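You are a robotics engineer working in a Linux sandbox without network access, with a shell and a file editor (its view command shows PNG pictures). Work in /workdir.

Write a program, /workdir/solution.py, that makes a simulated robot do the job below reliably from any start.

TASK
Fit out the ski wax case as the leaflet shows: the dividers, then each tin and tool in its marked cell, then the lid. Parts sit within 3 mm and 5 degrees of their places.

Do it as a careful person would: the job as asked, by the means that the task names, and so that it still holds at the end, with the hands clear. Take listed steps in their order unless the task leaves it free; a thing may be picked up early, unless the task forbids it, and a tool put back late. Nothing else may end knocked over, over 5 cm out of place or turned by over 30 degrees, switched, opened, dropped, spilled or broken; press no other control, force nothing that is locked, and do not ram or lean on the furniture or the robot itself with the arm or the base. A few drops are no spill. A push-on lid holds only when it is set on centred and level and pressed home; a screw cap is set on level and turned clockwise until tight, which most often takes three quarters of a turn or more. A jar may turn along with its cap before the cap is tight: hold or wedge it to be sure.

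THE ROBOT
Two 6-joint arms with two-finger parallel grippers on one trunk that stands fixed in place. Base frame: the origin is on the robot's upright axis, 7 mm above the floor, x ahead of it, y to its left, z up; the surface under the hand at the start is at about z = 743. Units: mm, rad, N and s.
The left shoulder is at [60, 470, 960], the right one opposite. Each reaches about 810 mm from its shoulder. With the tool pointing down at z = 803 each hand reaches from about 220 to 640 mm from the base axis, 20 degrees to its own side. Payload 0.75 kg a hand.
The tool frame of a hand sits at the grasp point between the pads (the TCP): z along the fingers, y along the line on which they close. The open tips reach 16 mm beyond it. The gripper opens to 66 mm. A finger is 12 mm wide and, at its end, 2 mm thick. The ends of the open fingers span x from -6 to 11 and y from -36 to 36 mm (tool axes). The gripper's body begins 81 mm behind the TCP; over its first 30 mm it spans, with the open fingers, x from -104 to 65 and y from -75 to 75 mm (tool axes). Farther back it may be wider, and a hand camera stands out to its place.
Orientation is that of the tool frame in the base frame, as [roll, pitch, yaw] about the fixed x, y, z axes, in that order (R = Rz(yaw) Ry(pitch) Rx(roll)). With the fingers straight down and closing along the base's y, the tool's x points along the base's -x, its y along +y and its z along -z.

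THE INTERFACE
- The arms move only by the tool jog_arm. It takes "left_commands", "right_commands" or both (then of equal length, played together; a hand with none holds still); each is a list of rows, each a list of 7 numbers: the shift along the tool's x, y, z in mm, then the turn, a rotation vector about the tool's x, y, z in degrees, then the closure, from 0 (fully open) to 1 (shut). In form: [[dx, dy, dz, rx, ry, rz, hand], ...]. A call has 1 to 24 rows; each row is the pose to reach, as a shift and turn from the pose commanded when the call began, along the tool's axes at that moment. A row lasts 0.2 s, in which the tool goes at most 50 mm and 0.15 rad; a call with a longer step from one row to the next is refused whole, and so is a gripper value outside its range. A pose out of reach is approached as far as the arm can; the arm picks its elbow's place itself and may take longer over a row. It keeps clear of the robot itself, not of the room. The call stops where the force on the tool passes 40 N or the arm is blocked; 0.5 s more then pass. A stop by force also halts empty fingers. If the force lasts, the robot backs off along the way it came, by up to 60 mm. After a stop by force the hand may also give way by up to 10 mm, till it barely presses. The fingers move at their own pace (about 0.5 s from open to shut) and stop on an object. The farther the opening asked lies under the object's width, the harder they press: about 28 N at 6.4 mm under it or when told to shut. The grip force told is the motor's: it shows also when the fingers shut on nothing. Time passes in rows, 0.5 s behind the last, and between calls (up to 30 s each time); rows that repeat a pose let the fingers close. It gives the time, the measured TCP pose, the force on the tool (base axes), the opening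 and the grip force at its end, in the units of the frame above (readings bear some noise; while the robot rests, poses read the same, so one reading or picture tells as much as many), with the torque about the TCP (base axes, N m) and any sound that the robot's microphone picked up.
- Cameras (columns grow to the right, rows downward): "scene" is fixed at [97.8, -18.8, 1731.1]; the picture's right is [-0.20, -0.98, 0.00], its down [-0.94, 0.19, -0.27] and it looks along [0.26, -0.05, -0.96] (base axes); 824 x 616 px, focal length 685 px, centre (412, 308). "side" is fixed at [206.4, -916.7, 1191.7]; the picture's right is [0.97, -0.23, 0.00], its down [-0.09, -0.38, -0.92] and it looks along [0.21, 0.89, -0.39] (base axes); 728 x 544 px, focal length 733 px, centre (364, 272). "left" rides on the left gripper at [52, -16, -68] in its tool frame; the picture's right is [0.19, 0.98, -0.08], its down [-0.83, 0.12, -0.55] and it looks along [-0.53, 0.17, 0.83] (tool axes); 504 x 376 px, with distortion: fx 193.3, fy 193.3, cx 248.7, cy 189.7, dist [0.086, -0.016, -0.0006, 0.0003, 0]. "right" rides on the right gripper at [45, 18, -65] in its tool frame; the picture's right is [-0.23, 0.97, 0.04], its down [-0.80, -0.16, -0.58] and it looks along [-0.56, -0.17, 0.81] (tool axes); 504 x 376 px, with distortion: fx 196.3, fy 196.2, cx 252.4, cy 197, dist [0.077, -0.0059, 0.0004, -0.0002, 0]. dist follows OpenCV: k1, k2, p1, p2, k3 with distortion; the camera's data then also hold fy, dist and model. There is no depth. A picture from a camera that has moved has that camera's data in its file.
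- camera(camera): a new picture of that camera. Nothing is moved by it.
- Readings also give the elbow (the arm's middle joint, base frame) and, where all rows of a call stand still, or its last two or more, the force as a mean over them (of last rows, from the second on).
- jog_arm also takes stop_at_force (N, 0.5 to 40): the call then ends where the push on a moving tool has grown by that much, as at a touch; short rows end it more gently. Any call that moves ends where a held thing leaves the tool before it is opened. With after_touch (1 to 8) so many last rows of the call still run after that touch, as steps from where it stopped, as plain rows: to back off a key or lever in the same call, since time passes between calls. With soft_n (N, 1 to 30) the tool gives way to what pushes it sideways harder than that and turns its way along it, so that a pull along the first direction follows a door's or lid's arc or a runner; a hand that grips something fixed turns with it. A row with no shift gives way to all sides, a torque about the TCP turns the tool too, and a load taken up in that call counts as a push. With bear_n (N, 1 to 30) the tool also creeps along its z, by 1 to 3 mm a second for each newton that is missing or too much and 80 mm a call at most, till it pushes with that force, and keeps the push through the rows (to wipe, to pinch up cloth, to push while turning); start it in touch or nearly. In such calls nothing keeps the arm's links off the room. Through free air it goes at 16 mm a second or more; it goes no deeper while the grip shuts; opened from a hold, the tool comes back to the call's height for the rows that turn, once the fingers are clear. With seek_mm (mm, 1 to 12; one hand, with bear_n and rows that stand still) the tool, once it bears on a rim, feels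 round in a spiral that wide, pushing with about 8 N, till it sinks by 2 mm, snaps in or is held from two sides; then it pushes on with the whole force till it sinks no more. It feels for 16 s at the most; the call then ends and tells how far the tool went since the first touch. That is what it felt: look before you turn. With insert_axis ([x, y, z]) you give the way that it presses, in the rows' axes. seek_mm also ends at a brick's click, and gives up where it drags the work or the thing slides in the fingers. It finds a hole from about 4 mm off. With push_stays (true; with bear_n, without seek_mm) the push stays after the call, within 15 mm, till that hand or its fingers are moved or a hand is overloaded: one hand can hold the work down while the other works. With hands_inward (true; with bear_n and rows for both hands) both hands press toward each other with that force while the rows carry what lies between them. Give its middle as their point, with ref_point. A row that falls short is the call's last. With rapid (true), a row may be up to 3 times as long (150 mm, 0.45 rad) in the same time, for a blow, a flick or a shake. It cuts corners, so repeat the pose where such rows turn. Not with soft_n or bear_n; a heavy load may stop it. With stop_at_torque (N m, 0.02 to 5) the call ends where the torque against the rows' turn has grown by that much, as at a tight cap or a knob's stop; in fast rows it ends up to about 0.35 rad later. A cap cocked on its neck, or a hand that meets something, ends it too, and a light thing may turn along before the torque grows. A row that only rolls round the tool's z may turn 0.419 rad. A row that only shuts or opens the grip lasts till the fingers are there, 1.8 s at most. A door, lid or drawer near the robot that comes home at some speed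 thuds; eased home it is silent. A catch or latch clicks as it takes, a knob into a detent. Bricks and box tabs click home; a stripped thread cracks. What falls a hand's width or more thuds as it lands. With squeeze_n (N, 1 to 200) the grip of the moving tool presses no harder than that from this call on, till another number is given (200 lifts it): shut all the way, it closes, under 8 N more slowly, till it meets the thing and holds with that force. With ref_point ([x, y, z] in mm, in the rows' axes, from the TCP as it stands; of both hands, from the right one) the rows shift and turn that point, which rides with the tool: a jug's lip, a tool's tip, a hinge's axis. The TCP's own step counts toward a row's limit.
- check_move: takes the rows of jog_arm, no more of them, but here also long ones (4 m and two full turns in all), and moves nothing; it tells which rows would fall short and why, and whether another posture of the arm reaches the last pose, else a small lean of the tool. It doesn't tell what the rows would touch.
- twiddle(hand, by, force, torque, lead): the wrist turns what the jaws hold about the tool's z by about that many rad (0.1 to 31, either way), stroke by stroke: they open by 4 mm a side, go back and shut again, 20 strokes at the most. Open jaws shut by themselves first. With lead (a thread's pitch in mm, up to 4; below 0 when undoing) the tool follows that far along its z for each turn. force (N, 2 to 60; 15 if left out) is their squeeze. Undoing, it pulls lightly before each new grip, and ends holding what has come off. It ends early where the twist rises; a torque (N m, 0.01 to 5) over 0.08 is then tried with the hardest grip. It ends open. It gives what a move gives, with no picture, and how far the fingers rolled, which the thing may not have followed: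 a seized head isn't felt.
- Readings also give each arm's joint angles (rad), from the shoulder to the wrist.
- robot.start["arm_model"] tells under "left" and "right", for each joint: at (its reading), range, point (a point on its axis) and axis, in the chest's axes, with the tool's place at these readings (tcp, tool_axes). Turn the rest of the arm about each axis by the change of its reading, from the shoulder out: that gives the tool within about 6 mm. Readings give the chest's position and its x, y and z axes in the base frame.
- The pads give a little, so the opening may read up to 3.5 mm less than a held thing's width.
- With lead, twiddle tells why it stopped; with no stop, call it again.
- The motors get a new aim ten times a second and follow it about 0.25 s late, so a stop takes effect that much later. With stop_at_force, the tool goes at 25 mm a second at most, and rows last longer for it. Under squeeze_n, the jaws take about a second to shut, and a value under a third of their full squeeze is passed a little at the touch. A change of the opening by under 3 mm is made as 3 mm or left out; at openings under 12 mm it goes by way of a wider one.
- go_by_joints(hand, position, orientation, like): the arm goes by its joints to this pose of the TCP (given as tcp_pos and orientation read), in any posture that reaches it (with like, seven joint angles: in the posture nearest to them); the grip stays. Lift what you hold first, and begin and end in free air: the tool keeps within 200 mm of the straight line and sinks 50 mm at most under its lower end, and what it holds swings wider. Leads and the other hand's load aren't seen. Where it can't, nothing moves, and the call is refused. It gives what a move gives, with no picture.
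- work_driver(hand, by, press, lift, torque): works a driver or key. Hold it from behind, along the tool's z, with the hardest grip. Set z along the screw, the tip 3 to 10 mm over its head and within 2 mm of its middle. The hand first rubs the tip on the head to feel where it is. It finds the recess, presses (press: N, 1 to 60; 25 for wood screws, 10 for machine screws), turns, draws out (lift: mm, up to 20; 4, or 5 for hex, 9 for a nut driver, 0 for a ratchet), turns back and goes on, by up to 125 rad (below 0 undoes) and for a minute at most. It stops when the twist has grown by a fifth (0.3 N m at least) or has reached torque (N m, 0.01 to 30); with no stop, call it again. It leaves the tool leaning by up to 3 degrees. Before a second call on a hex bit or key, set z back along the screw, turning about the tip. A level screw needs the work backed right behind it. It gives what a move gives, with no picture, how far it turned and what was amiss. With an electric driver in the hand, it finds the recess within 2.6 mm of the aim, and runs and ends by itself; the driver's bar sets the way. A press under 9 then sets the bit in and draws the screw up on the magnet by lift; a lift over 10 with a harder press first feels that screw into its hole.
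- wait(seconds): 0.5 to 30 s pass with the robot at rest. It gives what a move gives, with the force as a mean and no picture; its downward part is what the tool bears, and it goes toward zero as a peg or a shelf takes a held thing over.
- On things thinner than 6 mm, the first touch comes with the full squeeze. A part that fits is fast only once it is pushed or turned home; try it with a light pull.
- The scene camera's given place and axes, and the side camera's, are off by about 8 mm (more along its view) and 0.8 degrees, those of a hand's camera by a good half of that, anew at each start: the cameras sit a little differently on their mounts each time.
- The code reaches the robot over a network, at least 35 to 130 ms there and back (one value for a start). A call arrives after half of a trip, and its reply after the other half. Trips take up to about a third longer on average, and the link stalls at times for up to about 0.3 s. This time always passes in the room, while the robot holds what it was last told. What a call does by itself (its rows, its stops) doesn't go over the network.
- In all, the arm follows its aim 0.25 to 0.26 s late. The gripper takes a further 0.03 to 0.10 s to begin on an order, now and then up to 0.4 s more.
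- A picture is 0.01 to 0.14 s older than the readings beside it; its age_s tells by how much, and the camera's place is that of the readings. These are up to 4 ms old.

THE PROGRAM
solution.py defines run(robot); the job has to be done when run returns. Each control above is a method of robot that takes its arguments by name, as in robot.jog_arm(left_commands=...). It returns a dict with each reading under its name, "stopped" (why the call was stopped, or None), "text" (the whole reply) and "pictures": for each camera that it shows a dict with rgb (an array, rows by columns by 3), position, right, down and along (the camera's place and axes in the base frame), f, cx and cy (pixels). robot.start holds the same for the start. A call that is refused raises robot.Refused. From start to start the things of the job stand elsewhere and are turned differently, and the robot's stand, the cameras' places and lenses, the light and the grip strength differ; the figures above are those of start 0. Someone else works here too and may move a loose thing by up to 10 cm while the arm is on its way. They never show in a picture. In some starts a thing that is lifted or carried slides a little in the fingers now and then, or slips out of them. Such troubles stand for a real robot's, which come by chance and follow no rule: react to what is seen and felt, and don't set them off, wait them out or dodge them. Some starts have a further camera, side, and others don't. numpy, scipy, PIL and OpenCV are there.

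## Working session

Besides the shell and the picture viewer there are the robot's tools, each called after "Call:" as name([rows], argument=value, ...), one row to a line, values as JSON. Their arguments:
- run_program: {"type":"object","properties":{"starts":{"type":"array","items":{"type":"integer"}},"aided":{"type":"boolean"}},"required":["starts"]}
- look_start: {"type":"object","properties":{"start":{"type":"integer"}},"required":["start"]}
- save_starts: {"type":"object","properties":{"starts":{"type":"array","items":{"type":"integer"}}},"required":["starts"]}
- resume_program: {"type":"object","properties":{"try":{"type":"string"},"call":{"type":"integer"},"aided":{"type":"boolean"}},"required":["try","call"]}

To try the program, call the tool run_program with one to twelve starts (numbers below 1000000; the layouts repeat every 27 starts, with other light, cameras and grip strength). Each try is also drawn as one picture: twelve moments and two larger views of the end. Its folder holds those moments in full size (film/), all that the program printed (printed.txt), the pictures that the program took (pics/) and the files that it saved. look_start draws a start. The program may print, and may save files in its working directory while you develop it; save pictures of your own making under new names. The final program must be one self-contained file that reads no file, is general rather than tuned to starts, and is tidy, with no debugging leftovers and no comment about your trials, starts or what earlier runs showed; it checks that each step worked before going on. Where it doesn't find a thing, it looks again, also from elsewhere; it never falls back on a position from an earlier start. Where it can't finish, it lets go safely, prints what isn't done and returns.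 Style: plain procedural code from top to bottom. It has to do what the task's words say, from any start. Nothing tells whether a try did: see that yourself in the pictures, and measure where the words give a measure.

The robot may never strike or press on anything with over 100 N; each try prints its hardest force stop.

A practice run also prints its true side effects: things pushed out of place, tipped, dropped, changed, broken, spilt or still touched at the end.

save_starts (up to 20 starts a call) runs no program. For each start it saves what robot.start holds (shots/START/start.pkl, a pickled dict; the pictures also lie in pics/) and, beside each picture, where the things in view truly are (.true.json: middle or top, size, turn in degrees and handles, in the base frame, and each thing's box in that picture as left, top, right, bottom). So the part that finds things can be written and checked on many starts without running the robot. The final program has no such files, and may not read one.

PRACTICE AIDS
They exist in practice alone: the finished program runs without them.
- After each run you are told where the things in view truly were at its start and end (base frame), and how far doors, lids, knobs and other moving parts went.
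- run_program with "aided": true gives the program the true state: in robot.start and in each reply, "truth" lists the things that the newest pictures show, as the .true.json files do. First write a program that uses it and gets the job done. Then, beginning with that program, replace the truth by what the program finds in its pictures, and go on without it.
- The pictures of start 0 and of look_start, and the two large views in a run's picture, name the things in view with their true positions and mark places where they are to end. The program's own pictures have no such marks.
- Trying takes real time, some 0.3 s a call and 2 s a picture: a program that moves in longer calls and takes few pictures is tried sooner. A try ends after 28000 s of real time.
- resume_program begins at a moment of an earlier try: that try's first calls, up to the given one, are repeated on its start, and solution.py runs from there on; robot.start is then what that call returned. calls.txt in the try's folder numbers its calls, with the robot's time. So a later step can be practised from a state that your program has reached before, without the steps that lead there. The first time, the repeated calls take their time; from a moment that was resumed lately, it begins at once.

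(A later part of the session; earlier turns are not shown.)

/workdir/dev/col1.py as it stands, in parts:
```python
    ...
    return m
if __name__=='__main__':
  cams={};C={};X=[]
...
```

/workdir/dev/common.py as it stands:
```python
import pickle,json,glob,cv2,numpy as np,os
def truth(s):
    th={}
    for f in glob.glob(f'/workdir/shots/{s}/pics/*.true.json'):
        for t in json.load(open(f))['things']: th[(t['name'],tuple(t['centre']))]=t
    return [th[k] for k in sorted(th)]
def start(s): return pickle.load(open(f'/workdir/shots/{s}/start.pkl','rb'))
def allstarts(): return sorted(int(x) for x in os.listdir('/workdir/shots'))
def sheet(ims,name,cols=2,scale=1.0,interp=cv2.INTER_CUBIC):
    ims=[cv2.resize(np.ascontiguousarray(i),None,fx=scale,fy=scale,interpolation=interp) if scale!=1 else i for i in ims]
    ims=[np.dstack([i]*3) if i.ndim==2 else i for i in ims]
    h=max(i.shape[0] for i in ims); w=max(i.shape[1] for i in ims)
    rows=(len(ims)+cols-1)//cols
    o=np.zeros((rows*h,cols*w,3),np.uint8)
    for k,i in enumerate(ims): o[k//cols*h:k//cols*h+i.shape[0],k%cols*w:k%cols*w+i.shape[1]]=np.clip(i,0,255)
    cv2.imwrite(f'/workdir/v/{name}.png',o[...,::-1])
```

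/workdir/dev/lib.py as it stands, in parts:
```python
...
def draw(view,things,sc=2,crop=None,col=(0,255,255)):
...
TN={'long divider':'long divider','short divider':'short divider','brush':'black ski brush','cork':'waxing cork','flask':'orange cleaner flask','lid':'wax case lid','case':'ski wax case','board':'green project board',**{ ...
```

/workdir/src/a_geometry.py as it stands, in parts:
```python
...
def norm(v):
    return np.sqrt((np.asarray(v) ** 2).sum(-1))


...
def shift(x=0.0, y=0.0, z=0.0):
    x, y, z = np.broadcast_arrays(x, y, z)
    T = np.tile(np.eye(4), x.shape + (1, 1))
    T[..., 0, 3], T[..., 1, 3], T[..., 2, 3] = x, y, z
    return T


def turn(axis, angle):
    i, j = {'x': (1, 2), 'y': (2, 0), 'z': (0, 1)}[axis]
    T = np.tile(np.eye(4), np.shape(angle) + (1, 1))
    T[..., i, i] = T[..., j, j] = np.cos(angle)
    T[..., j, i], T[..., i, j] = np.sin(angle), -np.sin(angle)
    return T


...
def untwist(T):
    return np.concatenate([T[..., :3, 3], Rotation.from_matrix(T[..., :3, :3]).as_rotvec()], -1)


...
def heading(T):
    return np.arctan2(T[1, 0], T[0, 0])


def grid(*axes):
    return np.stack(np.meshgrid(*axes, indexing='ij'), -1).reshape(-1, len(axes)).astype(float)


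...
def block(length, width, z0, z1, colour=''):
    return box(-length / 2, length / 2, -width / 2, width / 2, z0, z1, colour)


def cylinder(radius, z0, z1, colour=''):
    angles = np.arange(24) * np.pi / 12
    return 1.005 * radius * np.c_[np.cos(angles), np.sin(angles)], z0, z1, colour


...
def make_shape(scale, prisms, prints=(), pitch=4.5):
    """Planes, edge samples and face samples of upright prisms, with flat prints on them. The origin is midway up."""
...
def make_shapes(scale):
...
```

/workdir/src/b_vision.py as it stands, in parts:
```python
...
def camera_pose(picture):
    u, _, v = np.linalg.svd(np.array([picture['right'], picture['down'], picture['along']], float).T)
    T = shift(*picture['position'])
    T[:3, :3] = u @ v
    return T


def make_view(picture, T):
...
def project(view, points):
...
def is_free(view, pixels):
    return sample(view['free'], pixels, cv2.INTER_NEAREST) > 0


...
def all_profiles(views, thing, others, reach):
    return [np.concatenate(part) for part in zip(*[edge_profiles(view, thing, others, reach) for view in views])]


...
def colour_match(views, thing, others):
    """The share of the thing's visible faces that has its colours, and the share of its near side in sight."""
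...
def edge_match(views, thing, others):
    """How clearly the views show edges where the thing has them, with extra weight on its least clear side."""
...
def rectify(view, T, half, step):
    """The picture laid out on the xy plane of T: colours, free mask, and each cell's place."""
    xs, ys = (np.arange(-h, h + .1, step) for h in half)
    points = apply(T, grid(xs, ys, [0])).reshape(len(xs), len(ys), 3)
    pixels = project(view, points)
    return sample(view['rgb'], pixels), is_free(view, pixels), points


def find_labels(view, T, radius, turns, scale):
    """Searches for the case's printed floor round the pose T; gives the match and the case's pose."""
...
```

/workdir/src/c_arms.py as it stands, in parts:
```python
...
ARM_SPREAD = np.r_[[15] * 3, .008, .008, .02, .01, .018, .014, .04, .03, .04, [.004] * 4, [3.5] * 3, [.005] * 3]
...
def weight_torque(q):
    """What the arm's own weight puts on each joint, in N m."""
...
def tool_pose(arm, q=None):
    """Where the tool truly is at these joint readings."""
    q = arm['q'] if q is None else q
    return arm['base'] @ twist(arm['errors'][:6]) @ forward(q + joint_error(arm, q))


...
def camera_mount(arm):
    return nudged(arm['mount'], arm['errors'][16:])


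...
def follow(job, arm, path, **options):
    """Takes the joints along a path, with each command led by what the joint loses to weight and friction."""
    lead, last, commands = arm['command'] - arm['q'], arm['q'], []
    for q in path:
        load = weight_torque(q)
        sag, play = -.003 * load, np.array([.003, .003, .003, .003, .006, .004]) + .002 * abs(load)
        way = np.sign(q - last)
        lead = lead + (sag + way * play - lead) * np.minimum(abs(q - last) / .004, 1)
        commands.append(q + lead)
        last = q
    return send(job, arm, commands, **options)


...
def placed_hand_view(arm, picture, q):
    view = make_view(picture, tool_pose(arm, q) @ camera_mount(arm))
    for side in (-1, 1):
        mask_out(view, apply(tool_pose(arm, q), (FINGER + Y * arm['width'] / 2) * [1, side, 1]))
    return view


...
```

Call:
run_program(starts=[0,8,21,25,10,14,17,4], aided=true)

```text
start 0: the program ran to its end; ended at 121 s after 72 calls; force stops 0; side effects: none; picture: runs/010_start0/film.png
truly, at the start (base frame, mm): long divider middle [324.0, 127.0, 764.0], turned 82.0 degrees; short divider middle [385.0, 117.0, 764.0], turned 85.0 degrees; long divider middle [361.0, 117.0, 764.0], turned 90.0 degrees; short divider middle [450.0, 117.0, 764.0], turned 90.0 degrees; white wax tin middle [497.0, 18.0, 778.0], turned 168.0 degrees; green wax tin middle [644.0, 135.0, 770.0], turned -119.0 degrees; blue wax tin middle [577.0, 172.0, 778.0], turned -75.0 degrees; purple wax tin middle [563.0, 17.0, 778.0], turned 110.0 degrees; red wax tin middle [555.0, 113.0, 778.0], turned 141.0 degrees; yellow wax tin middle [487.0, 126.0, 778.0], turned 169.0 degrees; waxing cork middle [548.0, -63.0, 776.0], turned -90.0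 degrees; black ski brush middle [547.0, -172.0, 776.0], turned -90.0 degrees; orange cleaner flask middle [312.0, -429.0, 778.0], turned 101.0 degrees; wax case lid middle [454.0, -386.0, 795.0], turned 0.0 degrees; ski wax case middle [399.0, -116.0, 767.0], turned -90.0 degrees; green project board middle [434.0, -116.0, 752.0], turned -90.0 degrees
truly, at the end (base frame, mm): long divider middle [324.0, 127.0, 764.0], turned 82.0 degrees; short divider middle [385.0, 117.0, 764.0], turned 85.0 degrees; long divider middle [361.0, 117.0, 764.0], turned 90.0 degrees; short divider middle [450.0, 117.0, 764.0], turned 90.0 degrees; white wax tin middle [497.0, 18.0, 778.0], turned 168.0 degrees; green wax tin middle [644.0, 135.0, 770.0], turned -119.0 degrees; blue wax tin middle [577.0, 172.0, 778.0], turned -75.0 degrees; purple wax tin middle [563.0, 17.0, 778.0], turned 110.0 degrees; red wax tin middle [555.0, 113.0, 778.0], turned 141.0 degrees; yellow wax tin middle [487.0, 126.0, 778.0], turned 169.0 degrees; waxing cork middle [548.0, -63.0, 776.0], turned -90.0 degrees; black ski brush middle [547.0, -172.0, 776.0], turned -90.0 degrees; orange cleaner flask middle [312.0, -429.0, 778.0], turned 101.0 degrees; wax case lid middle [454.0, -386.0, 795.0], turned 0.0 degrees

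start 8: the program ran to its end; ended at 117 s after 74 calls; force stops 0; side effects: none; picture: runs/010_start8/film.png
truly, at the start (base frame, mm): long divider middle [322.0, 21.0, 769.0], turned 86.0 degrees; short divider middle [422.0, 24.0, 769.0], turned 88.0 degrees; long divider middle [348.0, 33.0, 769.0], turned 84.0 degrees; short divider middle [452.0, 13.0, 769.0], turned -94.0 degrees; white wax tin middle [571.0, -69.0, 783.0], turned -47.0 degrees; green wax tin middle [568.0, 52.0, 783.0], turned -65.0 degrees; blue wax tin middle [506.0, -69.0, 783.0], turned -25.0 degrees; purple wax tin middle [689.0, 60.0, 775.0], turned -105.0 degrees; red wax tin middle [483.0, -13.0, 783.0], turned -127.0 degrees; yellow wax tin middle [513.0, 70.0, 783.0], turned 151.0 degrees; waxing cork middle [536.0, -166.0, 781.0], turned -94.0 degrees; black ski brush middle [530.0, -271.0, 781.0], turned -94.0 degrees; orange cleaner flask middle [251.0, -444.0, 782.0], turned -1.0 degrees; wax case lid middle [441.0, -439.0, 799.0], turned -108.0 degrees; ski wax case middle [389.0, -209.0, 772.0], turned -94.0 degrees; green project board middle [423.0, -211.0, 757.0], turned -94.0 degrees
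truly, at the end (base frame, mm): long divider middle [322.0, 21.0, 769.0], turned 86.0 degrees; short divider middle [422.0, 24.0, 769.0], turned 88.0 degrees; long divider middle [348.0, 33.0, 769.0], turned 84.0 degrees; short divider middle [452.0, 13.0, 769.0], turned -94.0 degrees; white wax tin middle [571.0, -69.0, 783.0], turned -47.0 degrees; green wax tin middle [568.0, 52.0, 783.0], turned -65.0 degrees; blue wax tin middle [506.0, -69.0, 783.0], turned -25.0 degrees; purple wax tin middle [689.0, 60.0, 775.0], turned -105.0 degrees; red wax tin middle [483.0, -13.0, 783.0], turned -127.0 degrees; yellow wax tin middle [513.0, 70.0, 783.0], turned 151.0 degrees; waxing cork middle [536.0, -166.0, 781.0], turned -94.0 degrees; black ski brush middle [530.0, -271.0, 781.0], turned -94.0 degrees; orange cleaner flask middle [251.0, -444.0, 782.0], turned -1.0 degrees; wax case lid middle [441.0, -439.0, 799.0], turned -108.0 degrees; ski wax case middle [389.0, -209.0, 772.0], turned -94.0 degrees

start 21: the program ran to its end; ended at 119 s after 72 calls; force stops 0; side effects: none; picture: runs/010_start21/film.png
truly, at the start (base frame, mm): long divider middle [280.0, 189.0, 771.0], turned 120.0 degrees; short divider middle [353.0, 232.0, 771.0], turned 120.0 degrees; long divider middle [317.0, 211.0, 771.0], turned 120.0 degrees; short divider middle [374.0, 250.0, 771.0], turned 121.0 degrees; white wax tin middle [454.0, 290.0, 785.0], turned -138.0 degrees; green wax tin middle [520.0, 257.0, 785.0], turned 17.0 degrees; blue wax tin middle [519.0, 380.0, 768.0], turned 125.0 degrees; purple wax tin middle [392.0, 323.0, 785.0], turned -92.0 degrees; red wax tin middle [569.0, 381.0, 777.0], turned 125.0 degrees; yellow wax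 tin middle [447.0, 228.0, 785.0], turned -24.0 degrees; waxing cork middle [556.0, 154.0, 783.0], turned -60.0 degrees; black ski brush middle [608.0, 64.0, 783.0], turned -60.0 degrees; orange cleaner flask middle [511.0, -274.0, 785.0], turned 27.0 degrees; wax case lid middle [653.0, -201.0, 801.0], turned -44.0 degrees; ski wax case middle [460.0, 38.0, 774.0], turned -60.0 degrees; green project board middle [488.0, 55.0, 760.0], turned -60.0 degrees
truly, at the end (base frame, mm): long divider middle [280.0, 189.0, 771.0], turned 120.0 degrees; short divider middle [353.0, 232.0, 771.0], turned 120.0 degrees; long divider middle [317.0, 211.0, 771.0], turned 120.0 degrees; short divider middle [374.0, 250.0, 771.0], turned 121.0 degrees; white wax tin middle [454.0, 290.0, 785.0], turned -138.0 degrees; green wax tin middle [520.0, 257.0, 785.0], turned 17.0 degrees; blue wax tin middle [519.0, 380.0, 768.0], turned 125.0 degrees; purple wax tin middle [392.0, 323.0, 785.0], turned -92.0 degrees; red wax tin middle [569.0, 381.0, 777.0], turned 125.0 degrees; yellow wax tin middle [447.0, 228.0, 785.0], turned -24.0 degrees; waxing cork middle [556.0, 154.0, 783.0], turned -60.0 degrees; black ski brush middle [608.0, 64.0, 783.0], turned -60.0 degrees; orange cleaner flask middle [511.0, -274.0, 785.0], turned 27.0 degrees; wax case lid middle [653.0, -201.0, 801.0], turned -44.0 degrees

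start 25: the program ran to its end; ended at 113 s after 72 calls; force stops 0; side effects: none; picture: runs/010_start25/film.png
truly, at the start (base frame, mm): long divider middle [381.0, 119.0, 773.0], turned 96.0 degrees; short divider middle [464.0, 128.0, 773.0], turned 96.0 degrees; long divider middle [432.0, 109.0, 773.0], turned 103.0 degrees; short divider middle [505.0, 132.0, 773.0], turned 96.0 degrees; white wax tin middle [652.0, 222.0, 778.0], turned -54.0 degrees; green wax tin middle [597.0, 91.0, 786.0], turned -162.0 degrees; blue wax tin middle [551.0, 126.0, 786.0], turned -36.0 degrees; purple wax tin middle [546.0, 60.0, 786.0], turned 44.0 degrees; red wax tin middle [620.0, 134.0, 786.0], turned -104.0 degrees; yellow wax tin middle [563.0, 199.0, 786.0], turned -120.0 degrees; waxing cork middle [615.0, -23.0, 784.0], turned -84.0 degrees; black ski brush middle [627.0, -124.0, 784.0], turned -84.0 degrees; orange cleaner flask middle [371.0, -301.0, 783.0], turned 117.0 degrees; wax case lid middle [556.0, -310.0, 801.0], turned -169.0 degrees; ski wax case middle [483.0, -89.0, 775.0], turned -84.0 degrees; green project board middle [515.0, -85.0, 761.0], turned -84.0 degrees
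truly, at the end (base frame, mm): long divider middle [381.0, 119.0, 773.0], turned 96.0 degrees; short divider middle [464.0, 128.0, 773.0], turned 96.0 degrees; long divider middle [432.0, 109.0, 773.0], turned 103.0 degrees; short divider middle [505.0, 132.0, 773.0], turned 96.0 degrees; white wax tin middle [652.0, 222.0, 778.0], turned -54.0 degrees; green wax tin middle [597.0, 91.0, 786.0], turned -162.0 degrees; blue wax tin middle [551.0, 126.0, 786.0], turned -36.0 degrees; purple wax tin middle [546.0, 60.0, 786.0], turned 44.0 degrees; red wax tin middle [620.0, 134.0, 786.0], turned -104.0 degrees; yellow wax tin middle [563.0, 199.0, 786.0], turned -120.0 degrees; waxing cork middle [615.0, -23.0, 784.0], turned -84.0 degrees; black ski brush middle [627.0, -124.0, 784.0], turned -84.0 degrees; orange cleaner flask middle [371.0, -301.0, 783.0], turned 117.0 degrees; wax case lid middle [556.0, -310.0, 801.0], turned -169.0 degrees

start 10: the program ran to its end; ended at 119 s after 73 calls; force stops 0; side effects: none; picture: runs/010_start10/film.png
truly, at the start (base frame, mm): long divider middle [355.0, 47.0, 773.0], turned 83.0 degrees; short divider middle [439.0, 37.0, 773.0], turned 83.0 degrees; long divider middle [397.0, 42.0, 773.0], turned 83.0 degrees; short divider middle [468.0, 41.0, 773.0], turned 80.0 degrees; white wax tin middle [586.0, 40.0, 786.0], turned -107.0 degrees; green wax tin middle [572.0, -29.0, 786.0], turned 89.0 degrees; blue wax tin middle [521.0, 9.0, 786.0], turned -92.0 degrees; purple wax tin middle [536.0, 88.0, 786.0], turned -74.0 degrees; red wax tin middle [656.0, 66.0, 778.0], turned 176.0 degrees; yellow wax tin middle [530.0, -48.0, 786.0], turned -121.0 degrees; waxing cork middle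 [556.0, -148.0, 784.0], turned -97.0 degrees; black ski brush middle [544.0, -252.0, 784.0], turned -97.0 degrees; orange cleaner flask middle [334.0, -334.0, 786.0], turned -128.0 degrees; wax case lid middle [457.0, -418.0, 802.0], turned -112.0 degrees; ski wax case middle [409.0, -183.0, 775.0], turned -97.0 degrees; green project board middle [441.0, -187.0, 761.0], turned -97.0 degrees
truly, at the end (base frame, mm): long divider middle [355.0, 47.0, 773.0], turned 83.0 degrees; short divider middle [439.0, 37.0, 773.0], turned 83.0 degrees; long divider middle [397.0, 42.0, 773.0], turned 83.0 degrees; short divider middle [468.0, 41.0, 773.0], turned 80.0 degrees; white wax tin middle [586.0, 40.0, 786.0], turned -107.0 degrees; green wax tin middle [572.0, -29.0, 786.0], turned 89.0 degrees; blue wax tin middle [521.0, 9.0, 786.0], turned -92.0 degrees; purple wax tin middle [536.0, 88.0, 786.0], turned -74.0 degrees; red wax tin middle [656.0, 66.0, 778.0], turned 176.0 degrees; yellow wax tin middle [530.0, -48.0, 786.0], turned -121.0 degrees; waxing cork middle [556.0, -148.0, 784.0], turned -97.0 degrees; black ski brush middle [544.0, -252.0, 784.0], turned -97.0 degrees; orange cleaner flask middle [334.0, -334.0, 786.0], turned -128.0 degrees; wax case lid middle [457.0, -418.0, 802.0], turned -112.0 degrees

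start 14: the program ran to its end; ended at 121 s after 72 calls; force stops 0; side effects: none; picture: runs/010_start14/film.png
truly, at the start (base frame, mm): long divider middle [280.0, 127.0, 774.0], turned 99.0 degrees; short divider middle [368.0, 140.0, 774.0], turned 99.0 degrees; long divider middle [324.0, 133.0, 774.0], turned 99.0 degrees; short divider middle [412.0, 147.0, 774.0], turned 99.0 degrees; white wax tin middle [512.0, 219.0, 788.0], turned -100.0 degrees; green wax tin middle [458.0, 207.0, 788.0], turned 132.0 degrees; blue wax tin middle [596.0, 223.0, 780.0], turned 44.0 degrees; purple wax tin middle [468.0, 133.0, 788.0], turned 90.0 degrees; red wax tin middle [488.0, 88.0, 788.0], turned -88.0 degrees; yellow wax tin middle [545.0, 180.0, 788.0], turned -112.0 degrees; waxing cork middle [536.0, -13.0, 786.0], turned -81.0 degrees; black ski brush middle [553.0, -121.0, 786.0], turned -81.0 degrees; orange cleaner flask middle [276.0, -208.0, 785.0], turned -72.0 degrees; wax case lid middle [517.0, -368.0, 805.0], turned 75.0 degrees; ski wax case middle [398.0, -90.0, 777.0], turned -81.0 degrees; green project board middle [433.0, -84.0, 762.0], turned -81.0 degrees
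truly, at the end (base frame, mm): long divider middle [280.0, 127.0, 774.0], turned 99.0 degrees; short divider middle [368.0, 140.0, 774.0], turned 99.0 degrees; long divider middle [324.0, 133.0, 774.0], turned 99.0 degrees; short divider middle [412.0, 147.0, 774.0], turned 99.0 degrees; white wax tin middle [512.0, 219.0, 788.0], turned -100.0 degrees; green wax tin middle [458.0, 207.0, 788.0], turned 132.0 degrees; blue wax tin middle [596.0, 223.0, 780.0], turned 44.0 degrees; purple wax tin middle [468.0, 133.0, 788.0], turned 90.0 degrees; red wax tin middle [488.0, 88.0, 788.0], turned -88.0 degrees; yellow wax tin middle [545.0, 180.0, 788.0], turned -112.0 degrees; waxing cork middle [536.0, -13.0, 786.0], turned -81.0 degrees; black ski brush middle [553.0, -121.0, 786.0], turned -81.0 degrees; orange cleaner flask middle [276.0, -208.0, 785.0], turned -72.0 degrees; wax case lid middle [517.0, -368.0, 805.0], turned 75.0 degrees

start 17: the program ran to its end; ended at 118 s after 72 calls; force stops 0; side effects: none; picture: runs/010_start17/film.png
truly, at the start (base frame, mm): long divider middle [365.0, 221.0, 762.0], turned 103.0 degrees; short divider middle [448.0, 241.0, 762.0], turned 103.0 degrees; long divider middle [407.0, 231.0, 762.0], turned 103.0 degrees; short divider middle [473.0, 251.0, 762.0], turned 108.0 degrees; white wax tin middle [604.0, 187.0, 776.0], turned -97.0 degrees; green wax tin middle [644.0, 314.0, 768.0], turned -46.0 degrees; blue wax tin middle [579.0, 271.0, 776.0], turned 11.0 degrees; purple wax tin middle [545.0, 309.0, 776.0], turned -124.0 degrees; red wax tin middle [557.0, 173.0, 776.0], turned -109.0 degrees; yellow wax tin middle [511.0, 265.0, 776.0], turned 173.0 degrees; waxing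 cork middle [622.0, 107.0, 774.0], turned -77.0 degrees; black ski brush middle [646.0, 6.0, 774.0], turned -77.0 degrees; orange cleaner flask middle [463.0, -228.0, 776.0], turned 35.0 degrees; wax case lid middle [628.0, -224.0, 792.0], turned -179.0 degrees; ski wax case middle [496.0, 23.0, 765.0], turned -77.0 degrees; green project board middle [528.0, 31.0, 750.0], turned -77.0 degrees
truly, at the end (base frame, mm): long divider middle [365.0, 221.0, 762.0], turned 103.0 degrees; short divider middle [448.0, 241.0, 762.0], turned 103.0 degrees; long divider middle [407.0, 231.0, 762.0], turned 103.0 degrees; short divider middle [473.0, 251.0, 762.0], turned 108.0 degrees; white wax tin middle [604.0, 187.0, 776.0], turned -97.0 degrees; green wax tin middle [644.0, 314.0, 768.0], turned -46.0 degrees; blue wax tin middle [579.0, 271.0, 776.0], turned 11.0 degrees; purple wax tin middle [545.0, 309.0, 776.0], turned -124.0 degrees; red wax tin middle [557.0, 173.0, 776.0], turned -109.0 degrees; yellow wax tin middle [511.0, 265.0, 776.0], turned 173.0 degrees; waxing cork middle [622.0, 107.0, 774.0], turned -77.0 degrees; black ski brush middle [646.0, 6.0, 774.0], turned -77.0 degrees; orange cleaner flask middle [463.0, -228.0, 776.0], turned 35.0 degrees; wax case lid middle [628.0, -224.0, 792.0], turned -179.0 degrees

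start 4: the program ran to its end; ended at 125 s after 73 calls; force stops 0; side effects: none; picture: runs/010_start4/film.png
truly, at the start (base frame, mm): long divider middle [281.0, 78.0, 761.0], turned 83.0 degrees; short divider middle [354.0, 69.0, 761.0], turned 80.0 degrees; long divider middle [311.0, 77.0, 761.0], turned 80.0 degrees; short divider middle [398.0, 61.0, 761.0], turned 80.0 degrees; white wax tin middle [505.0, 41.0, 774.0], turned -99.0 degrees; green wax tin middle [514.0, 88.0, 774.0], turned 167.0 degrees; blue wax tin middle [585.0, 46.0, 767.0], turned -1.0 degrees; purple wax tin middle [446.0, -31.0, 774.0], turned 112.0 degrees; red wax tin middle [495.0, -18.0, 774.0], turned -81.0 degrees; yellow wax tin middle [448.0, 34.0, 774.0], turned 108.0 degrees; waxing cork middle [463.0, -131.0, 772.0], turned -100.0 degrees; black ski brush middle [444.0, -237.0, 772.0], turned -100.0 degrees; orange cleaner flask middle [213.0, -390.0, 775.0], turned -103.0 degrees; wax case lid middle [331.0, -395.0, 791.0], turned 92.0 degrees; ski wax case middle [308.0, -158.0, 764.0], turned -100.0 degrees; green project board middle [342.0, -164.0, 748.0], turned -100.0 degrees
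truly, at the end (base frame, mm): long divider middle [281.0, 78.0, 761.0], turned 83.0 degrees; short divider middle [354.0, 69.0, 761.0], turned 80.0 degrees; long divider middle [311.0, 77.0, 761.0], turned 80.0 degrees; short divider middle [398.0, 61.0, 761.0], turned 80.0 degrees; white wax tin middle [505.0, 41.0, 774.0], turned -99.0 degrees; green wax tin middle [514.0, 88.0, 774.0], turned 167.0 degrees; blue wax tin middle [585.0, 46.0, 767.0], turned -1.0 degrees; purple wax tin middle [446.0, -31.0, 774.0], turned 112.0 degrees; red wax tin middle [495.0, -18.0, 774.0], turned -81.0 degrees; yellow wax tin middle [448.0, 34.0, 774.0], turned 108.0 degrees; waxing cork middle [463.0, -131.0, 772.0], turned -100.0 degrees; black ski brush middle [444.0, -237.0, 772.0], turned -100.0 degrees; orange cleaner flask middle [213.0, -390.0, 775.0], turned -103.0 degrees; wax case lid middle [331.0, -395.0, 791.0], turned 92.0 degrees
```

```bash
cd /workdir/dev && cat > t.py <<'E'
from lib import *
np.set_printoptions(precision=1)
A=[];V=[]
for s in (0,8,21,25,10,14,17,4):
    L=pickle.load(open(f'../runs/010_start{s}/log.pkl','rb'))
    for h in('left','right'):
        F=[f for f in L['fr'] if f[0]==h and f[1]!='view'];o=np.array([f[2]-f[3] for f in F])*1000;sg=np.array([f[4] for f in F]);g=np.array([weight_torque(f[3]) for f in F]);A.append(o)
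        V+=[(f[3]-f[4])*1000 for f in L['fr'] if f[0]==h and f[1]=='view']
        print(s,h[0],o[1:5].mean(0),(o*sg)[1:5].mean(0),o[6:].mean(0),(o*sg)[6:].mean(0))
print(g[[1,6]].round(2));print(np.c_[np.mean(A,0),np.std(A,0)]);print(np.mean(V,0),np.std(V,0))
E
python t.py
```

```text
0 l [ -1.7 -36.2   6.9   1.9  -6.9  -0.8] [ 2.5 23.3 11.   2.6  9.1  1.7] [ -0.2 -15.1  -6.5   3.    1.2   1.5] [ 3.6 17.2  9.5  1.5  6.   3.4]
0 r [ -1.3 -30.4  -2.3  -1.7  -1.5  -1. ] [ 2.  25.7  6.7  3.6  4.1  1.3] [  0.3 -15.1  -8.3   0.2   0.5  -2.8] [ 2.4 16.3  9.8  2.4  4.8  3. ]
8 l [  0.1 -27.2 -12.8  -0.4   3.2  -1.4] [ 3.2 29.2 17.2  2.4  9.6  2.8] [ -0.2 -16.1  -5.8   1.4  -0.3  -2.6] [ 2.8 16.5  8.6  3.1  3.6  0.5]
8 r [  1.  -25.5 -12.4   0.7   3.4  -0.8] [ 2.9 30.  18.4  2.5 11.2  4.4] [  1.2 -15.3  -7.2   1.2   0.    2.4] [ 1.7 17.4  9.8  3.9  4.7  3.9]
21 l [  0.3 -26.9 -13.4  -0.4   2.6   0.7] [ 2.8 21.3  3.5  1.3  1.6  2.1] [  0.5 -14.4  -7.3   0.1   0.8   2.7] [ 2.8 17.  10.3  3.4  6.5  3.2]
21 r [ -0.4 -28.8  -6.    2.5  -1.7   1.5] [ 2.3 23.7  9.7  3.1  5.2  2.1] [  0.7 -14.1  -7.1  -0.5   0.3  -1.9] [ 4.5 14.8  9.8  1.2  5.3  4.7]
25 l [  0.8 -23.6 -14.9  -0.3   5.6   1.2] [ 2.8 21.3  7.   2.5  5.   2.5] [ -0.2 -14.5  -4.9   1.7  -3.8  -0.9] [ 2.7 15.7 10.7  3.5  5.4  1. ]
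25 r [  1.7  -5.  -51.1  -0.6  23.6   1.3] [ 2.6 23.5  9.4  2.8  6.1  3.2] [  1.7 -16.1  -7.3  -1.8   2.7   1.7] [ 3.8 14.3  6.4  4.1  5.1  3. ]
10 l [ -0.1 -31.5  -2.3  -2.6  -4.3  -0.3] [ 3.8 25.5  5.9  2.6  3.2  2.8] [  1.3 -16.3  -4.   -1.6  -2.4  -1.9] [ 1.9 17.4 11.   4.2  6.6  2. ]
10 r [ -0.4 -25.9 -11.9   0.7   3.3   0. ] [ 2.8 29.5 18.4  3.4 10.7  2.2] [  0.4 -16.5  -5.7  -0.2   1.8  -2.1] [ 4.3 17.3  9.9  0.9  4.4  4.4]
14 l [ -0.7 -23.  -18.9   0.3   6.6   0.5] [ 2.9 30.9 18.6  1.9 12.2  3.5] [ -0.7 -16.4  -5.4  -0.7  -0.2   2. ] [ 2.8 15.5  7.2  4.7  4.9  3.6]
14 r [  0.4 -22.2 -19.8   0.5   8.2   0.3] [ 2.3 32.4 19.8  2.7 12.4  2.6] [ -1.  -15.6  -6.4   1.6  -0.6  -2. ] [ 3.2 17.5  8.6  2.2  4.6  2.9]
17 l [ -1.1 -24.5 -14.8   0.5   4.1   0.4] [ 2.  29.1 16.6  4.7 10.   2. ] [  0.1 -13.9  -7.8   0.    1.   -1.3] [ 3.2 17.4 11.   2.8  6.6  4.5]
17 r [ -1.6 -21.6 -20.5   2.6   7.9  -1.6] [ 2.7 20.4  2.7  2.4  0.8  2.2] [  0.6 -16.9  -4.    0.1  -1.5   2.8] [ 3.9 15.6  8.9  2.9  4.5  4.1]
4 l [ -0.6 -23.6 -20.9   1.9   6.7   2.6] [ 2.8 36.2 28.8  2.4 18.   2. ] [ -0.3 -13.7  -8.6  -0.9  -0.4   1.5] [ 2.9 18.2  9.2  3.8  6.   2.8]
4 r [  0.5 -18.2 -23.    1.    9.5   1.2] [ 2.1 27.2 12.1  3.8  7.9  3.5] [  1.4 -15.   -6.7  -1.6   0.9  -0.5] [ 3.6 14.4  9.3  4.4  4.9  4.4]
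[[ 0.   9.1  3.6  0.  -0.   0. ]
 [ 0.   4.2  3.5  0.   0.   0. ]]
[[  2.7   0.6 -25.9   3.2  11.2   2.1   1.3  10.   21.    1.9  11.8   1.9]
 [ -2.8 -50.9  -4.1  -2.1  -2.2  -1.5   0.9  10.6  18.1   2.2  10.7   1.4]
 [  2.5  -0.8 -21.6   3.1   8.8   2.6   1.2  10.7  19.3   2.   11.2   2.6]
 [ -2.9 -52.    0.1  -2.6  -4.9  -3.1   1.5   8.8  16.3   2.6   9.5   2.3]
 [  2.5   5.2 -33.9   3.3  15.8   2.9   1.8  11.3  22.1   1.9  12.6   2.5]
 [  2.5   1.5 -15.9   3.1   5.    1.3   1.7   2.2   2.9   2.1   2.6   2.9]
 [ -2.7 -31.4   2.9  -2.4  -5.6  -2.9   1.6   2.1   2.9   2.7   2.4   2.6]
 [  3.7   0.8 -15.4   2.8   5.1   3.2   2.1   2.    2.2   2.1   3.    3.7]
 [ -2.8 -32.1   3.   -3.5  -4.9  -3.7   1.2   1.6   2.1   1.9   2.8   2.5]
 [  3.3   1.3 -16.2   3.6   5.4   3.1   1.8   2.4   2.9   1.9   2.3   3.2]]
[-0.2  2.  -4.2  1.   0.1 -0.6] [1.9 5.5 6.6 6.5 4.9 5.3]
```

```bash
cd /workdir/dev && cat > t.py <<'E'
from lib import *
np.set_printoptions(precision=1)
for s in (0,8,21,25,10,14):
    L=pickle.load(open(f'../runs/010_start{s}/log.pkl','rb'))
    for h in('left','right'):
        F=[f for f in L['fr'] if f[0]==h and f[1]!='view'];o=np.array([f[2]-f[3] for f in F])*1000
        print(s,h[0],o[:5,2],o[:5,1]+o[:5,2]/2,o[:5,4]+o[:5,2]/2)
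print([f[2][2] for f in F])
E
python t.py
```

```text
0 l [-66.1  23.4   8.8  12.3 -16.9] [-22.3 -50.3 -15.4 -51.  -14.4] [-0.5 -6.4 -2.4 -7.8  2.7]
0 r [-13.7   2.  -16.5   6.9  -1.4] [-11.2 -53.4  -8.2 -54.4 -10.3] [-1.6 -5.4 -0.4 -1.4 -3.5]
8 l [-12.1  -5.9 -29.4  14.8 -30.7] [-13.4 -55.9 -13.8 -52.4 -12.2] [-5.4 -2.8 -2.9 -5.4 -1.6]
8 r [ -3.7  -8.7 -40.4  20.6 -21.2] [-11.9 -53.2 -10.9 -51.8 -11. ] [-3.9 -5.5 -0.9 -4.  -0.7]
21 l [-29.3   1.8 -15.1 -21.8 -18.6] [-13.3 -55.5 -14.  -50.9 -14. ] [-2.5 -5.1 -3.6 -2.8 -4.8]
21 r [ 15.8  -9.9 -13.2  17.4 -18.1] [-14.3 -51.5 -15.9 -49.6 -10. ] [-6.5 -2.2 -5.  -8.  -3.7]
25 l [-49.9 -33.2 -31.8  17.3 -12.1] [-15.1 -49.4 -11.  -48.4 -15.7] [-2.6  0.6  2.3 -7.3 -3.1]
25 r [-22.2 -51.7 -32.1 -31.8 -88.8] [-12.4 -49.1  -8.6 -49.6 -14.9] [ 0.7 -2.6 -2.2 -4.2  1.1]
10 l [-46.5   4.5  31.1   2.7 -47.5] [ -6.9 -56.  -11.1 -54.3  -9.1] [ 0.2 -6.8 -6.6 -4.5 -3.6]
10 r [ 12.2   0.6  -1.8  12.5 -58.9] [ -9.7 -50.9 -13.1 -53.2 -10. ] [-1.1 -2.9 -3.6 -5.5  1.3]
14 l [-31.6   6.4 -23.1  -6.8 -51.9] [ -9.8 -54.6 -10.8 -53.6 -10.9] [-1.9 -6.2 -0.9 -5.2  1.1]
14 r [-36.3  22.3 -37.7 -22.2 -41.5] [ -9.7 -55.8 -10.9 -53.4  -8.2] [ 1.  -5.9  0.2 -2.4  1.4]
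[np.float64(0.3933318294336579), np.float64(0.47333182943365787), np.float64(0.3933318294336579), np.float64(0.47333182943365787), np.float64(0.3933318294336579), np.float64(1.8707473769067697), np.float64(1.9507473769067698), np.float64(1.8707473769067697), np.float64(1.9507473769067698), np.float64(1.8707473769067697)]
```

```bash
cd /workdir/src && python - <<'E'
s=open('c_arms.py').read()
s=s.replace("""        sag, play = -.003 * load, np.array([.003, .003, .003, .003, .006, .004]) + .002 * abs(load)
""","""        sag = -([0, 3.5, 0, 0, 0, 0] + [0, 2.8, 1.8, 0, 0, 0] * load) / 1000
        play = ([3, 9, 9, 3, 5, 3] + [0, 1.7, 0, 0, 0, 0] * load) / 1000
""")
open('c_arms.py','w').write(s)
E
cat > d_survey.py <<'E'
# ---------------------------------------------------------------- calibration and survey

def level(T, z):
    return shift(*T[:2, 3], z) @ turn('z', heading(T))


def set_scale(job, scale):
    shapes = make_shapes(scale)
    job['scale'] = scale
    for thing in job['parts'] + [job['case'], job['board']]:
        thing['shape'] = shapes[thing['kind']]


def solve_arms(job, arms):
    """Fits the arms' errors to their sightings of the case. Gives the kit's size factor and each sighting's miss."""
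    def misses(u):
        parts = []
        for arm, errors in zip(arms, u[1:].reshape(len(arms), -1)):
            arm['errors'] = errors * ARM_SPREAD
            q, seen = (np.array(part) for part in zip(*arm['sightings']))
            seen[:, :3, 3] *= 1 + .03 * u[0]
            parts.append(untwist(inv(job['case']['T']) @ tool_pose(arm, q) @ camera_mount(arm) @ seen))
        return np.r_[(np.concatenate(parts) / [.25, .25, .4, .003, .003, .0015]).ravel(), u]

    u = np.concatenate([[0]] + [arm['errors'] / ARM_SPREAD for arm in arms])
    u = least_squares(misses, u, max_nfev=3).x
    u = least_squares(misses, u, max_nfev=10, loss='cauchy', f_scale=3).x
    return 1 + .03 * u[0], norm(misses(u)[:-len(u)].reshape(-1, 6))


def sight_case(job, arm, view):
    case = job['case']
    value, T = find_labels(view, case['T'], 70, np.arange(-9, 10, 3) * DEG, job['scale'])
    for spread in ([3, 3, 6, .04, .04, .03], [1, 1, 2, .02, .02, .01]):
        T, _ = fit([view], dict(case, T=T), [], spread)
    colour, share = colour_match([view], dict(case, T=T), [])
    if share > .45 and edge_match([view], dict(case, T=T), []) > .5:
        arm['sightings'].append((arm['q'], inv(view['T']) @ T))
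        solve_arms(job, [arm])
    return value, share, edge_match([view], dict(case, T=T), [])


def register_scene(job, view):
    """Corrects the scene camera's pose by the board's plane and the case's place, and finds the board."""
    case, board, scale = job['case'], job['board'], job['scale']
    seen, _ = fit([view], case, [], [3, 3, 15, .008, .008, .02])
    guesses = [dict(board, T=level(seen, seen[2, 3] - 11.5) @ turn('z', angle) @ shift(x, 34 + y))
               for x, y, angle in grid([0, -20, 20], [0, -20, 20], [0, -.07, .07])]
    for guess in guesses:
        guess['T'], _ = fit([view], guess, [], [8, 8, 5, .004, .004, .02])
    T = max(guesses, key=lambda guess: edge_match([view], guess, []))['T']
    for _ in range(2):
        T, _ = fit([view], dict(board, T=T), [], [2, 2, 5, .012, .012, .005])
    board['T'] = level(T, board['shape']['half'][2])
    view['T'], seen = board['T'] @ inv(T) @ view['T'], board['T'] @ inv(T) @ seen
    seen, _ = fit([view], dict(case, T=level(seen, RIM / 2 * scale)), [], [3, 3, 0, 0, 0, .02])
    board['T'], view['T'] = case['T'] @ inv(seen) @ board['T'], case['T'] @ inv(seen) @ view['T']
    job['scene pose'] = view['T']


E
cd ../dev && cat > prep.py <<'E'
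from lib import *
def newjob():
    return dict(case=dict(name='case',kind='case',colour='walnut'),board=dict(name='board',kind='board',colour='cork'),parts=[dict(name=n,kind=k,colour=c,cell=(x,y),T=None,seated=False) for n,k,c,x,y in STEPS])
if __name__=='__main__':
  for s in (0,8,21,25,10,14,17,4):
    L=pickle.load(open(f'../runs/010_start{s}/log.pkl','rb'));job=newjob();job['arms']=L['arms'];set_scale(job,.955);job['case']['T']=L['T'];t0=time.time();o=[]
    for arm in job['arms']:
        arm['sightings']=[]
        for h,q,c in L['views']:
            if h==arm['name']: arm['q']=q;o.append(sight_case(job,arm,placed_hand_view(arm,c,q)))
    f,m=solve_arms(job,job['arms']);set_scale(job,.955*f)
    dz=shift(z=16*.955*(f-1));job['case']['T']=dz@job['case']['T']
    for arm in job['arms']: arm['base']=dz@arm['base']
    v=make_view(L['scene'],shift(z=-756)@camera_pose(L['scene']));T0=v['T'];register_scene(job,v)
    k=[t for t in truth(s) if 'board' in t['name']][0]['size'][0]/720
    print(s,'scale %.4f %.4f'%(job['scale'],k),len(m),np.percentile(m,[50,90,100]),np.min(o,0),untwist(inv(T0)@v['T'])*[1,1,1,57,57,57],'%.2f'%edge_match([v],job['board'],[]),round(time.time()-t0))
    hv=[placed_hand_view(a,c,q) for a in job['arms'] for h,q,c in L['views'] if h==a['name']]
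    for w in hv+[v]: w['rgb']=w['rgb'].astype('u1')
    pickle.dump((job,v,hv),open(f'job{s}.pkl','wb'))
E
python prep.py
```

```text
0 scale 0.9926 0.9903 20 [2.   3.57 3.97] [0.53 0.7  0.54] [-12.3    6.21  -1.71   0.37   0.64  -0.12] 0.45 4
8 scale 0.9606 0.9597 19 [2.26 3.41 5.23] [0.42 0.57 0.32] [16.78  5.16 10.33  0.43 -0.98  1.95] 0.59 3
21 scale 0.9365 0.9403 19 [1.49 2.05 3.16] [0.46 0.73 0.32] [-17.72  -5.4  -15.7   -0.24   0.68   0.33] 0.57 3
25 scale 0.9244 0.9236 19 [1.96 3.41 5.96] [0.49 0.78 0.36] [-5.41  1.99 11.22  0.12  0.36  1.41] 0.65 3
10 scale 0.9447 0.9472 20 [1.96 2.98 3.6 ] [0.57 0.64 0.57] [-12.9  -10.65  -6.83  -0.53   0.56  -2.1 ] 0.75 3
14 scale 0.9802 0.9861 19 [2.36 3.88 5.81] [0.62 0.73 0.47] [-0.05  2.44  0.31  0.09  0.02 -0.75] 0.51 3
17 scale 0.9472 0.9486 20 [2.21 3.06 3.68] [0.33 0.64 0.53] [ -6.65  -7.6  -31.34  -0.45   0.22  -1.42] 0.59 3
4 scale 0.9867 0.9833 17 [1.85 2.43 2.47] [0.36 0.75 0.25] [ -1.82   2.06 -28.04   0.1    0.25   0.44] 0.62 3
```

```bash
cd /workdir/dev && cat >> lib.py <<'E'
def loadjob(s):
    job,v,hv=pickle.load(open(f'/workdir/dev/job{s}.pkl','rb'));set_scale(job,job['scale'])
    for w in hv+[v]: w['rgb']=w['rgb'].astype('f')
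    return job,v,hv
def trueposes(job,tr):
    tt=lambda t:shift(*t['centre'])@turn('z',t['yaw']*DEG)
    A=job['case']['T']@inv(tt([t for t in tr if t['name']=='ski wax case'][0]))
    return {n:[(A@tt(t),t['tilt']) for t in tr if t['name']==m] for n,m in TN.items()}
def setup_true(s):
    job,v,hv=loadjob(s);P=trueposes(job,truth(s))
    for p in job['parts']: p['T'],p['tilt']=P[p['name']].pop()
    al=job['parts']+[job['case'],job['board']]
    for p in job['parts']:
        p['T0']=p['T'];p['T'],_=fit(hv+[v],p,[o for o in al if o is not p],[2,2,.3,.002,.002,.02])
    return job,v,hv
E
cat > t.py <<'E'
from lib import *
ims=[]
for s in (10,17,4):
    job,v,hv=setup_true(s);al=job['parts']+[job['case'],job['board']]
    for n in('brush','cork','flask','lid','short divider'):
        p=[p for p in job['parts'] if p['name']==n][0]
        w=max(hv,key=lambda w:colour_match([w],p,[o for o in al if o is not p])[1]**2/norm(w['T'][:3,3]-p['T'][:3,3]))
        ims.append(draw(w,al,2 if n=='lid' else 4,(p['T'][:3,3],300,300)))
sheet(ims,'a',5)
ims=[]
for s in (0,8,21,25,10,14,17,4):
    job,v,hv=loadjob(s);r=rectify(v,job['board']['T']@shift(0,160,-12)@turn('z',-np.pi/2),(350,450),2.4)[0].copy()
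    for y in range(200,501,100): r[int((510-y)/2.4),::4]=(255,0,0)
    for x in range(-300,301,100): r[:150:4,int((450+x)/2.4)]=(255,0,0)
    ims.append(r)
sheet(ims,'b',4)
E
python t.py
```

```text
(no output)
```

View /workdir/v/a.png

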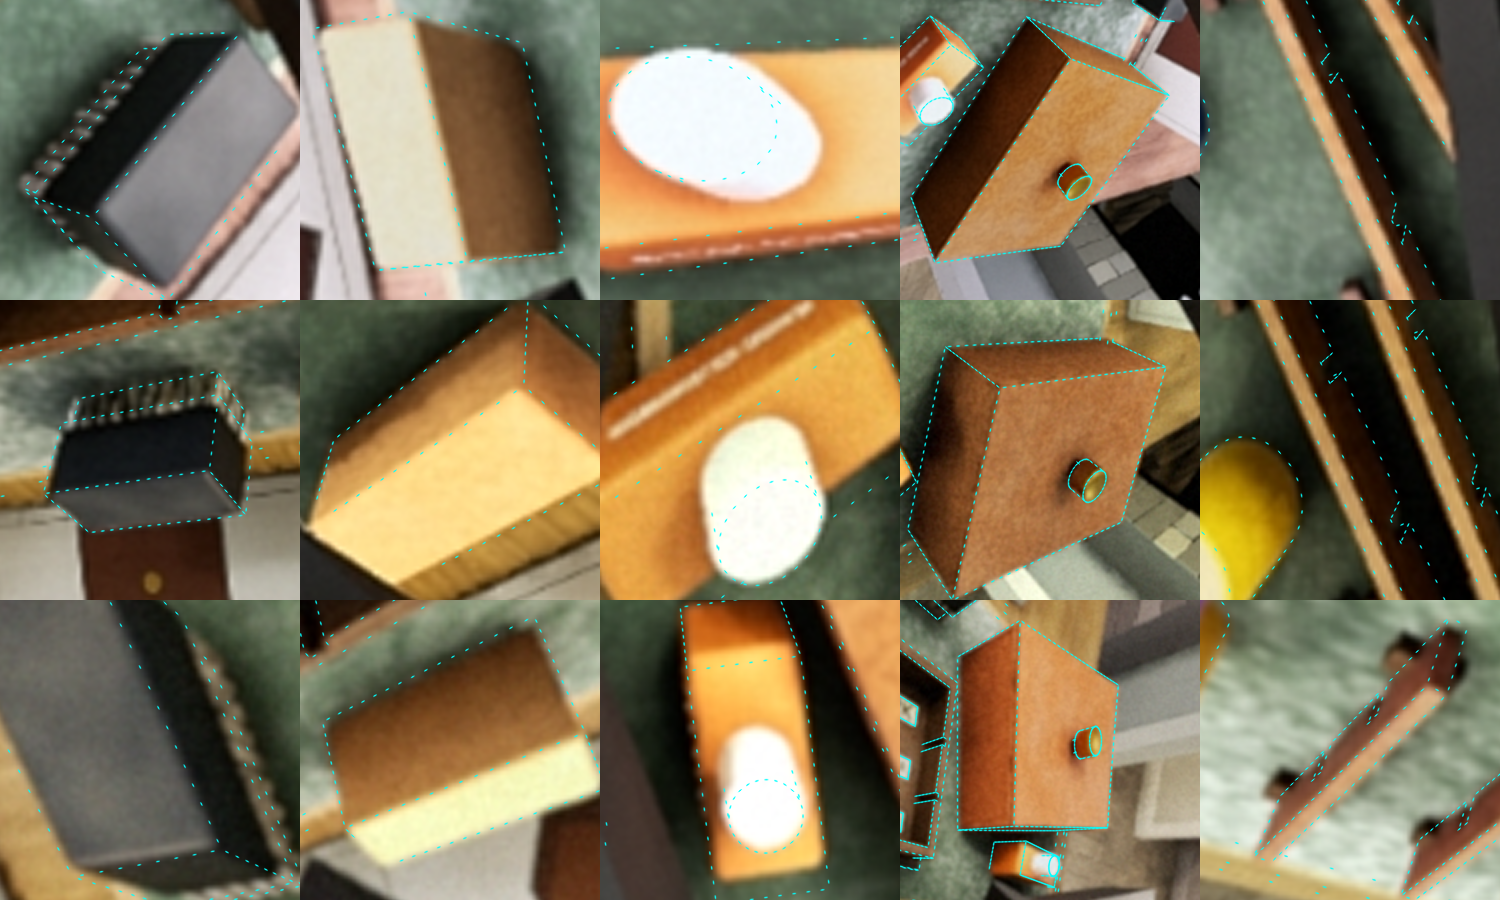

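View /workdir/v/b.png

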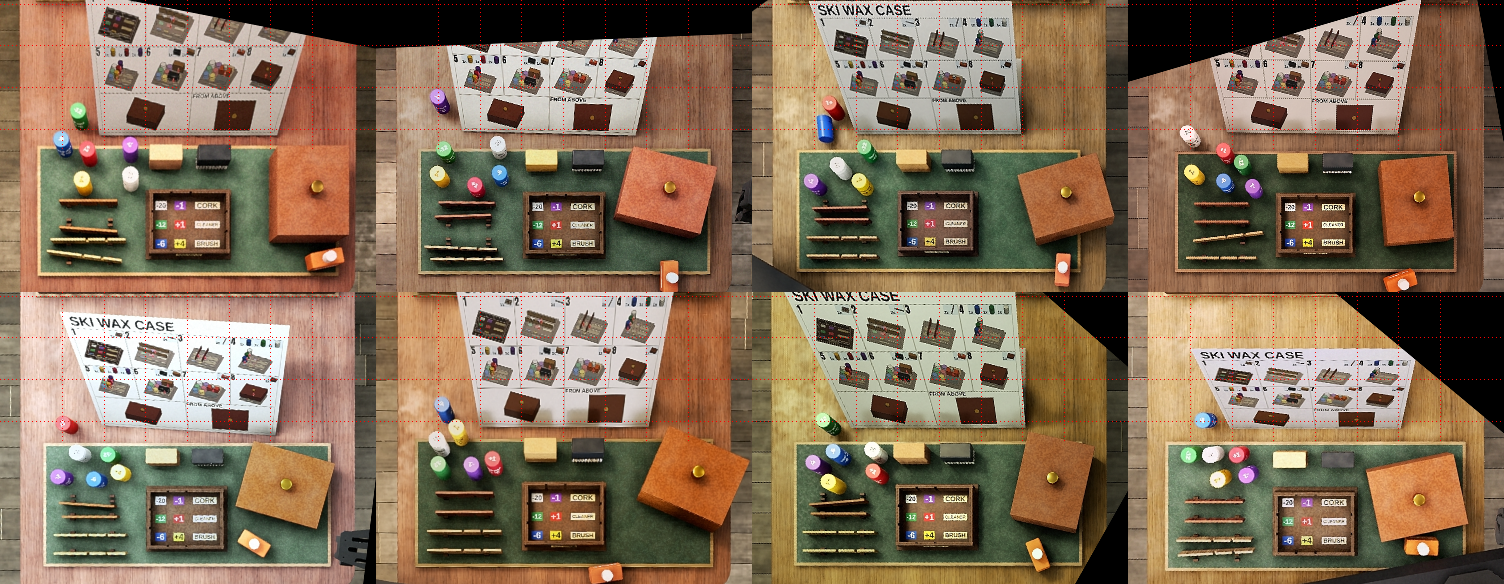

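```bash
cd /workdir/dev && cat > t.py <<'E'
from lib import *
from scipy.optimize import minimize
J=[setup_true(s) for s in (10,17,4,0,21)]
def tune(name,mk,x0,zoff=0):
    def sc(x,refit=False):
        o=[]
        for job,v,hv in J:
            al=job['parts']+[job['case'],job['board']];p=[p for p in al if p['name']==name][0];p['shape']=make_shape(job['scale'],*mk(*x));p['T'][2,3]=p['shape']['half'][2]+zoff*job['scale']
            ot=[q for q in al[:-1] if q is not p and (name=='board' or norm(q['T'][:3,3]-p['T'][:3,3])<150)]
            V=sorted([w for w in hv if is_free(w,project(w,p['T'][None,:3,3]))[0]],key=lambda w:norm(w['T'][:3,3]-p['T'][:3,3]))[:7]
            if not V: continue
            if refit: p['T'],_=fit(V,p,ot,[2,2,0,0,0,.005])
            s,_,_=all_profiles(V,p,ot,3);o.append(np.sqrt(s[:,6]).mean())
        return np.nanmean(o)
    x=np.array(x0,float)
    for d in (2,1,.5):
        sc(x,True)
        for i in range(len(x)):
            c=[x+np.eye(len(x))[i]*d*k for k in(-1,0,1)];x=max(c,key=sc)
    print(name,x,sc(x))
tune('flask',lambda a,b,h,r:([block(a,b,0,h),cylinder(r,h,55)],),[75,36,37,11.5])
tune('lid',lambda a,b,h,r,k:([block(a,b,0,h),cylinder(6,h,k),cylinder(r,k,88)],),[199,160,66,13,75])
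tune('brush',lambda a,b,h,c,d:([block(a,b,h,50),block(c,d,0,h)],),[75,36,18,70,30])
tune('cork',lambda a,b:([block(a,b,0,50)],),[75,36])
tune('board',lambda a,b,c,d:([block(a,b,0,8)],[block(c,d,8,8)],15),[720,310,706,296],-8)
E
time python t.py
```

```text
flask [73.5 35.  34.  12.5] 5.399713
lid [197.  159.   64.   13.   73.5] 5.224454
brush [73.  33.5 18.5 66.5 30.5] 6.0906053
cork [73.5 34. ] 5.2831936
board [719.5 309.5 702.5 292.5] 5.32783
real	0m23.988s
user	0m35.938s
sys	0m0.368s
```

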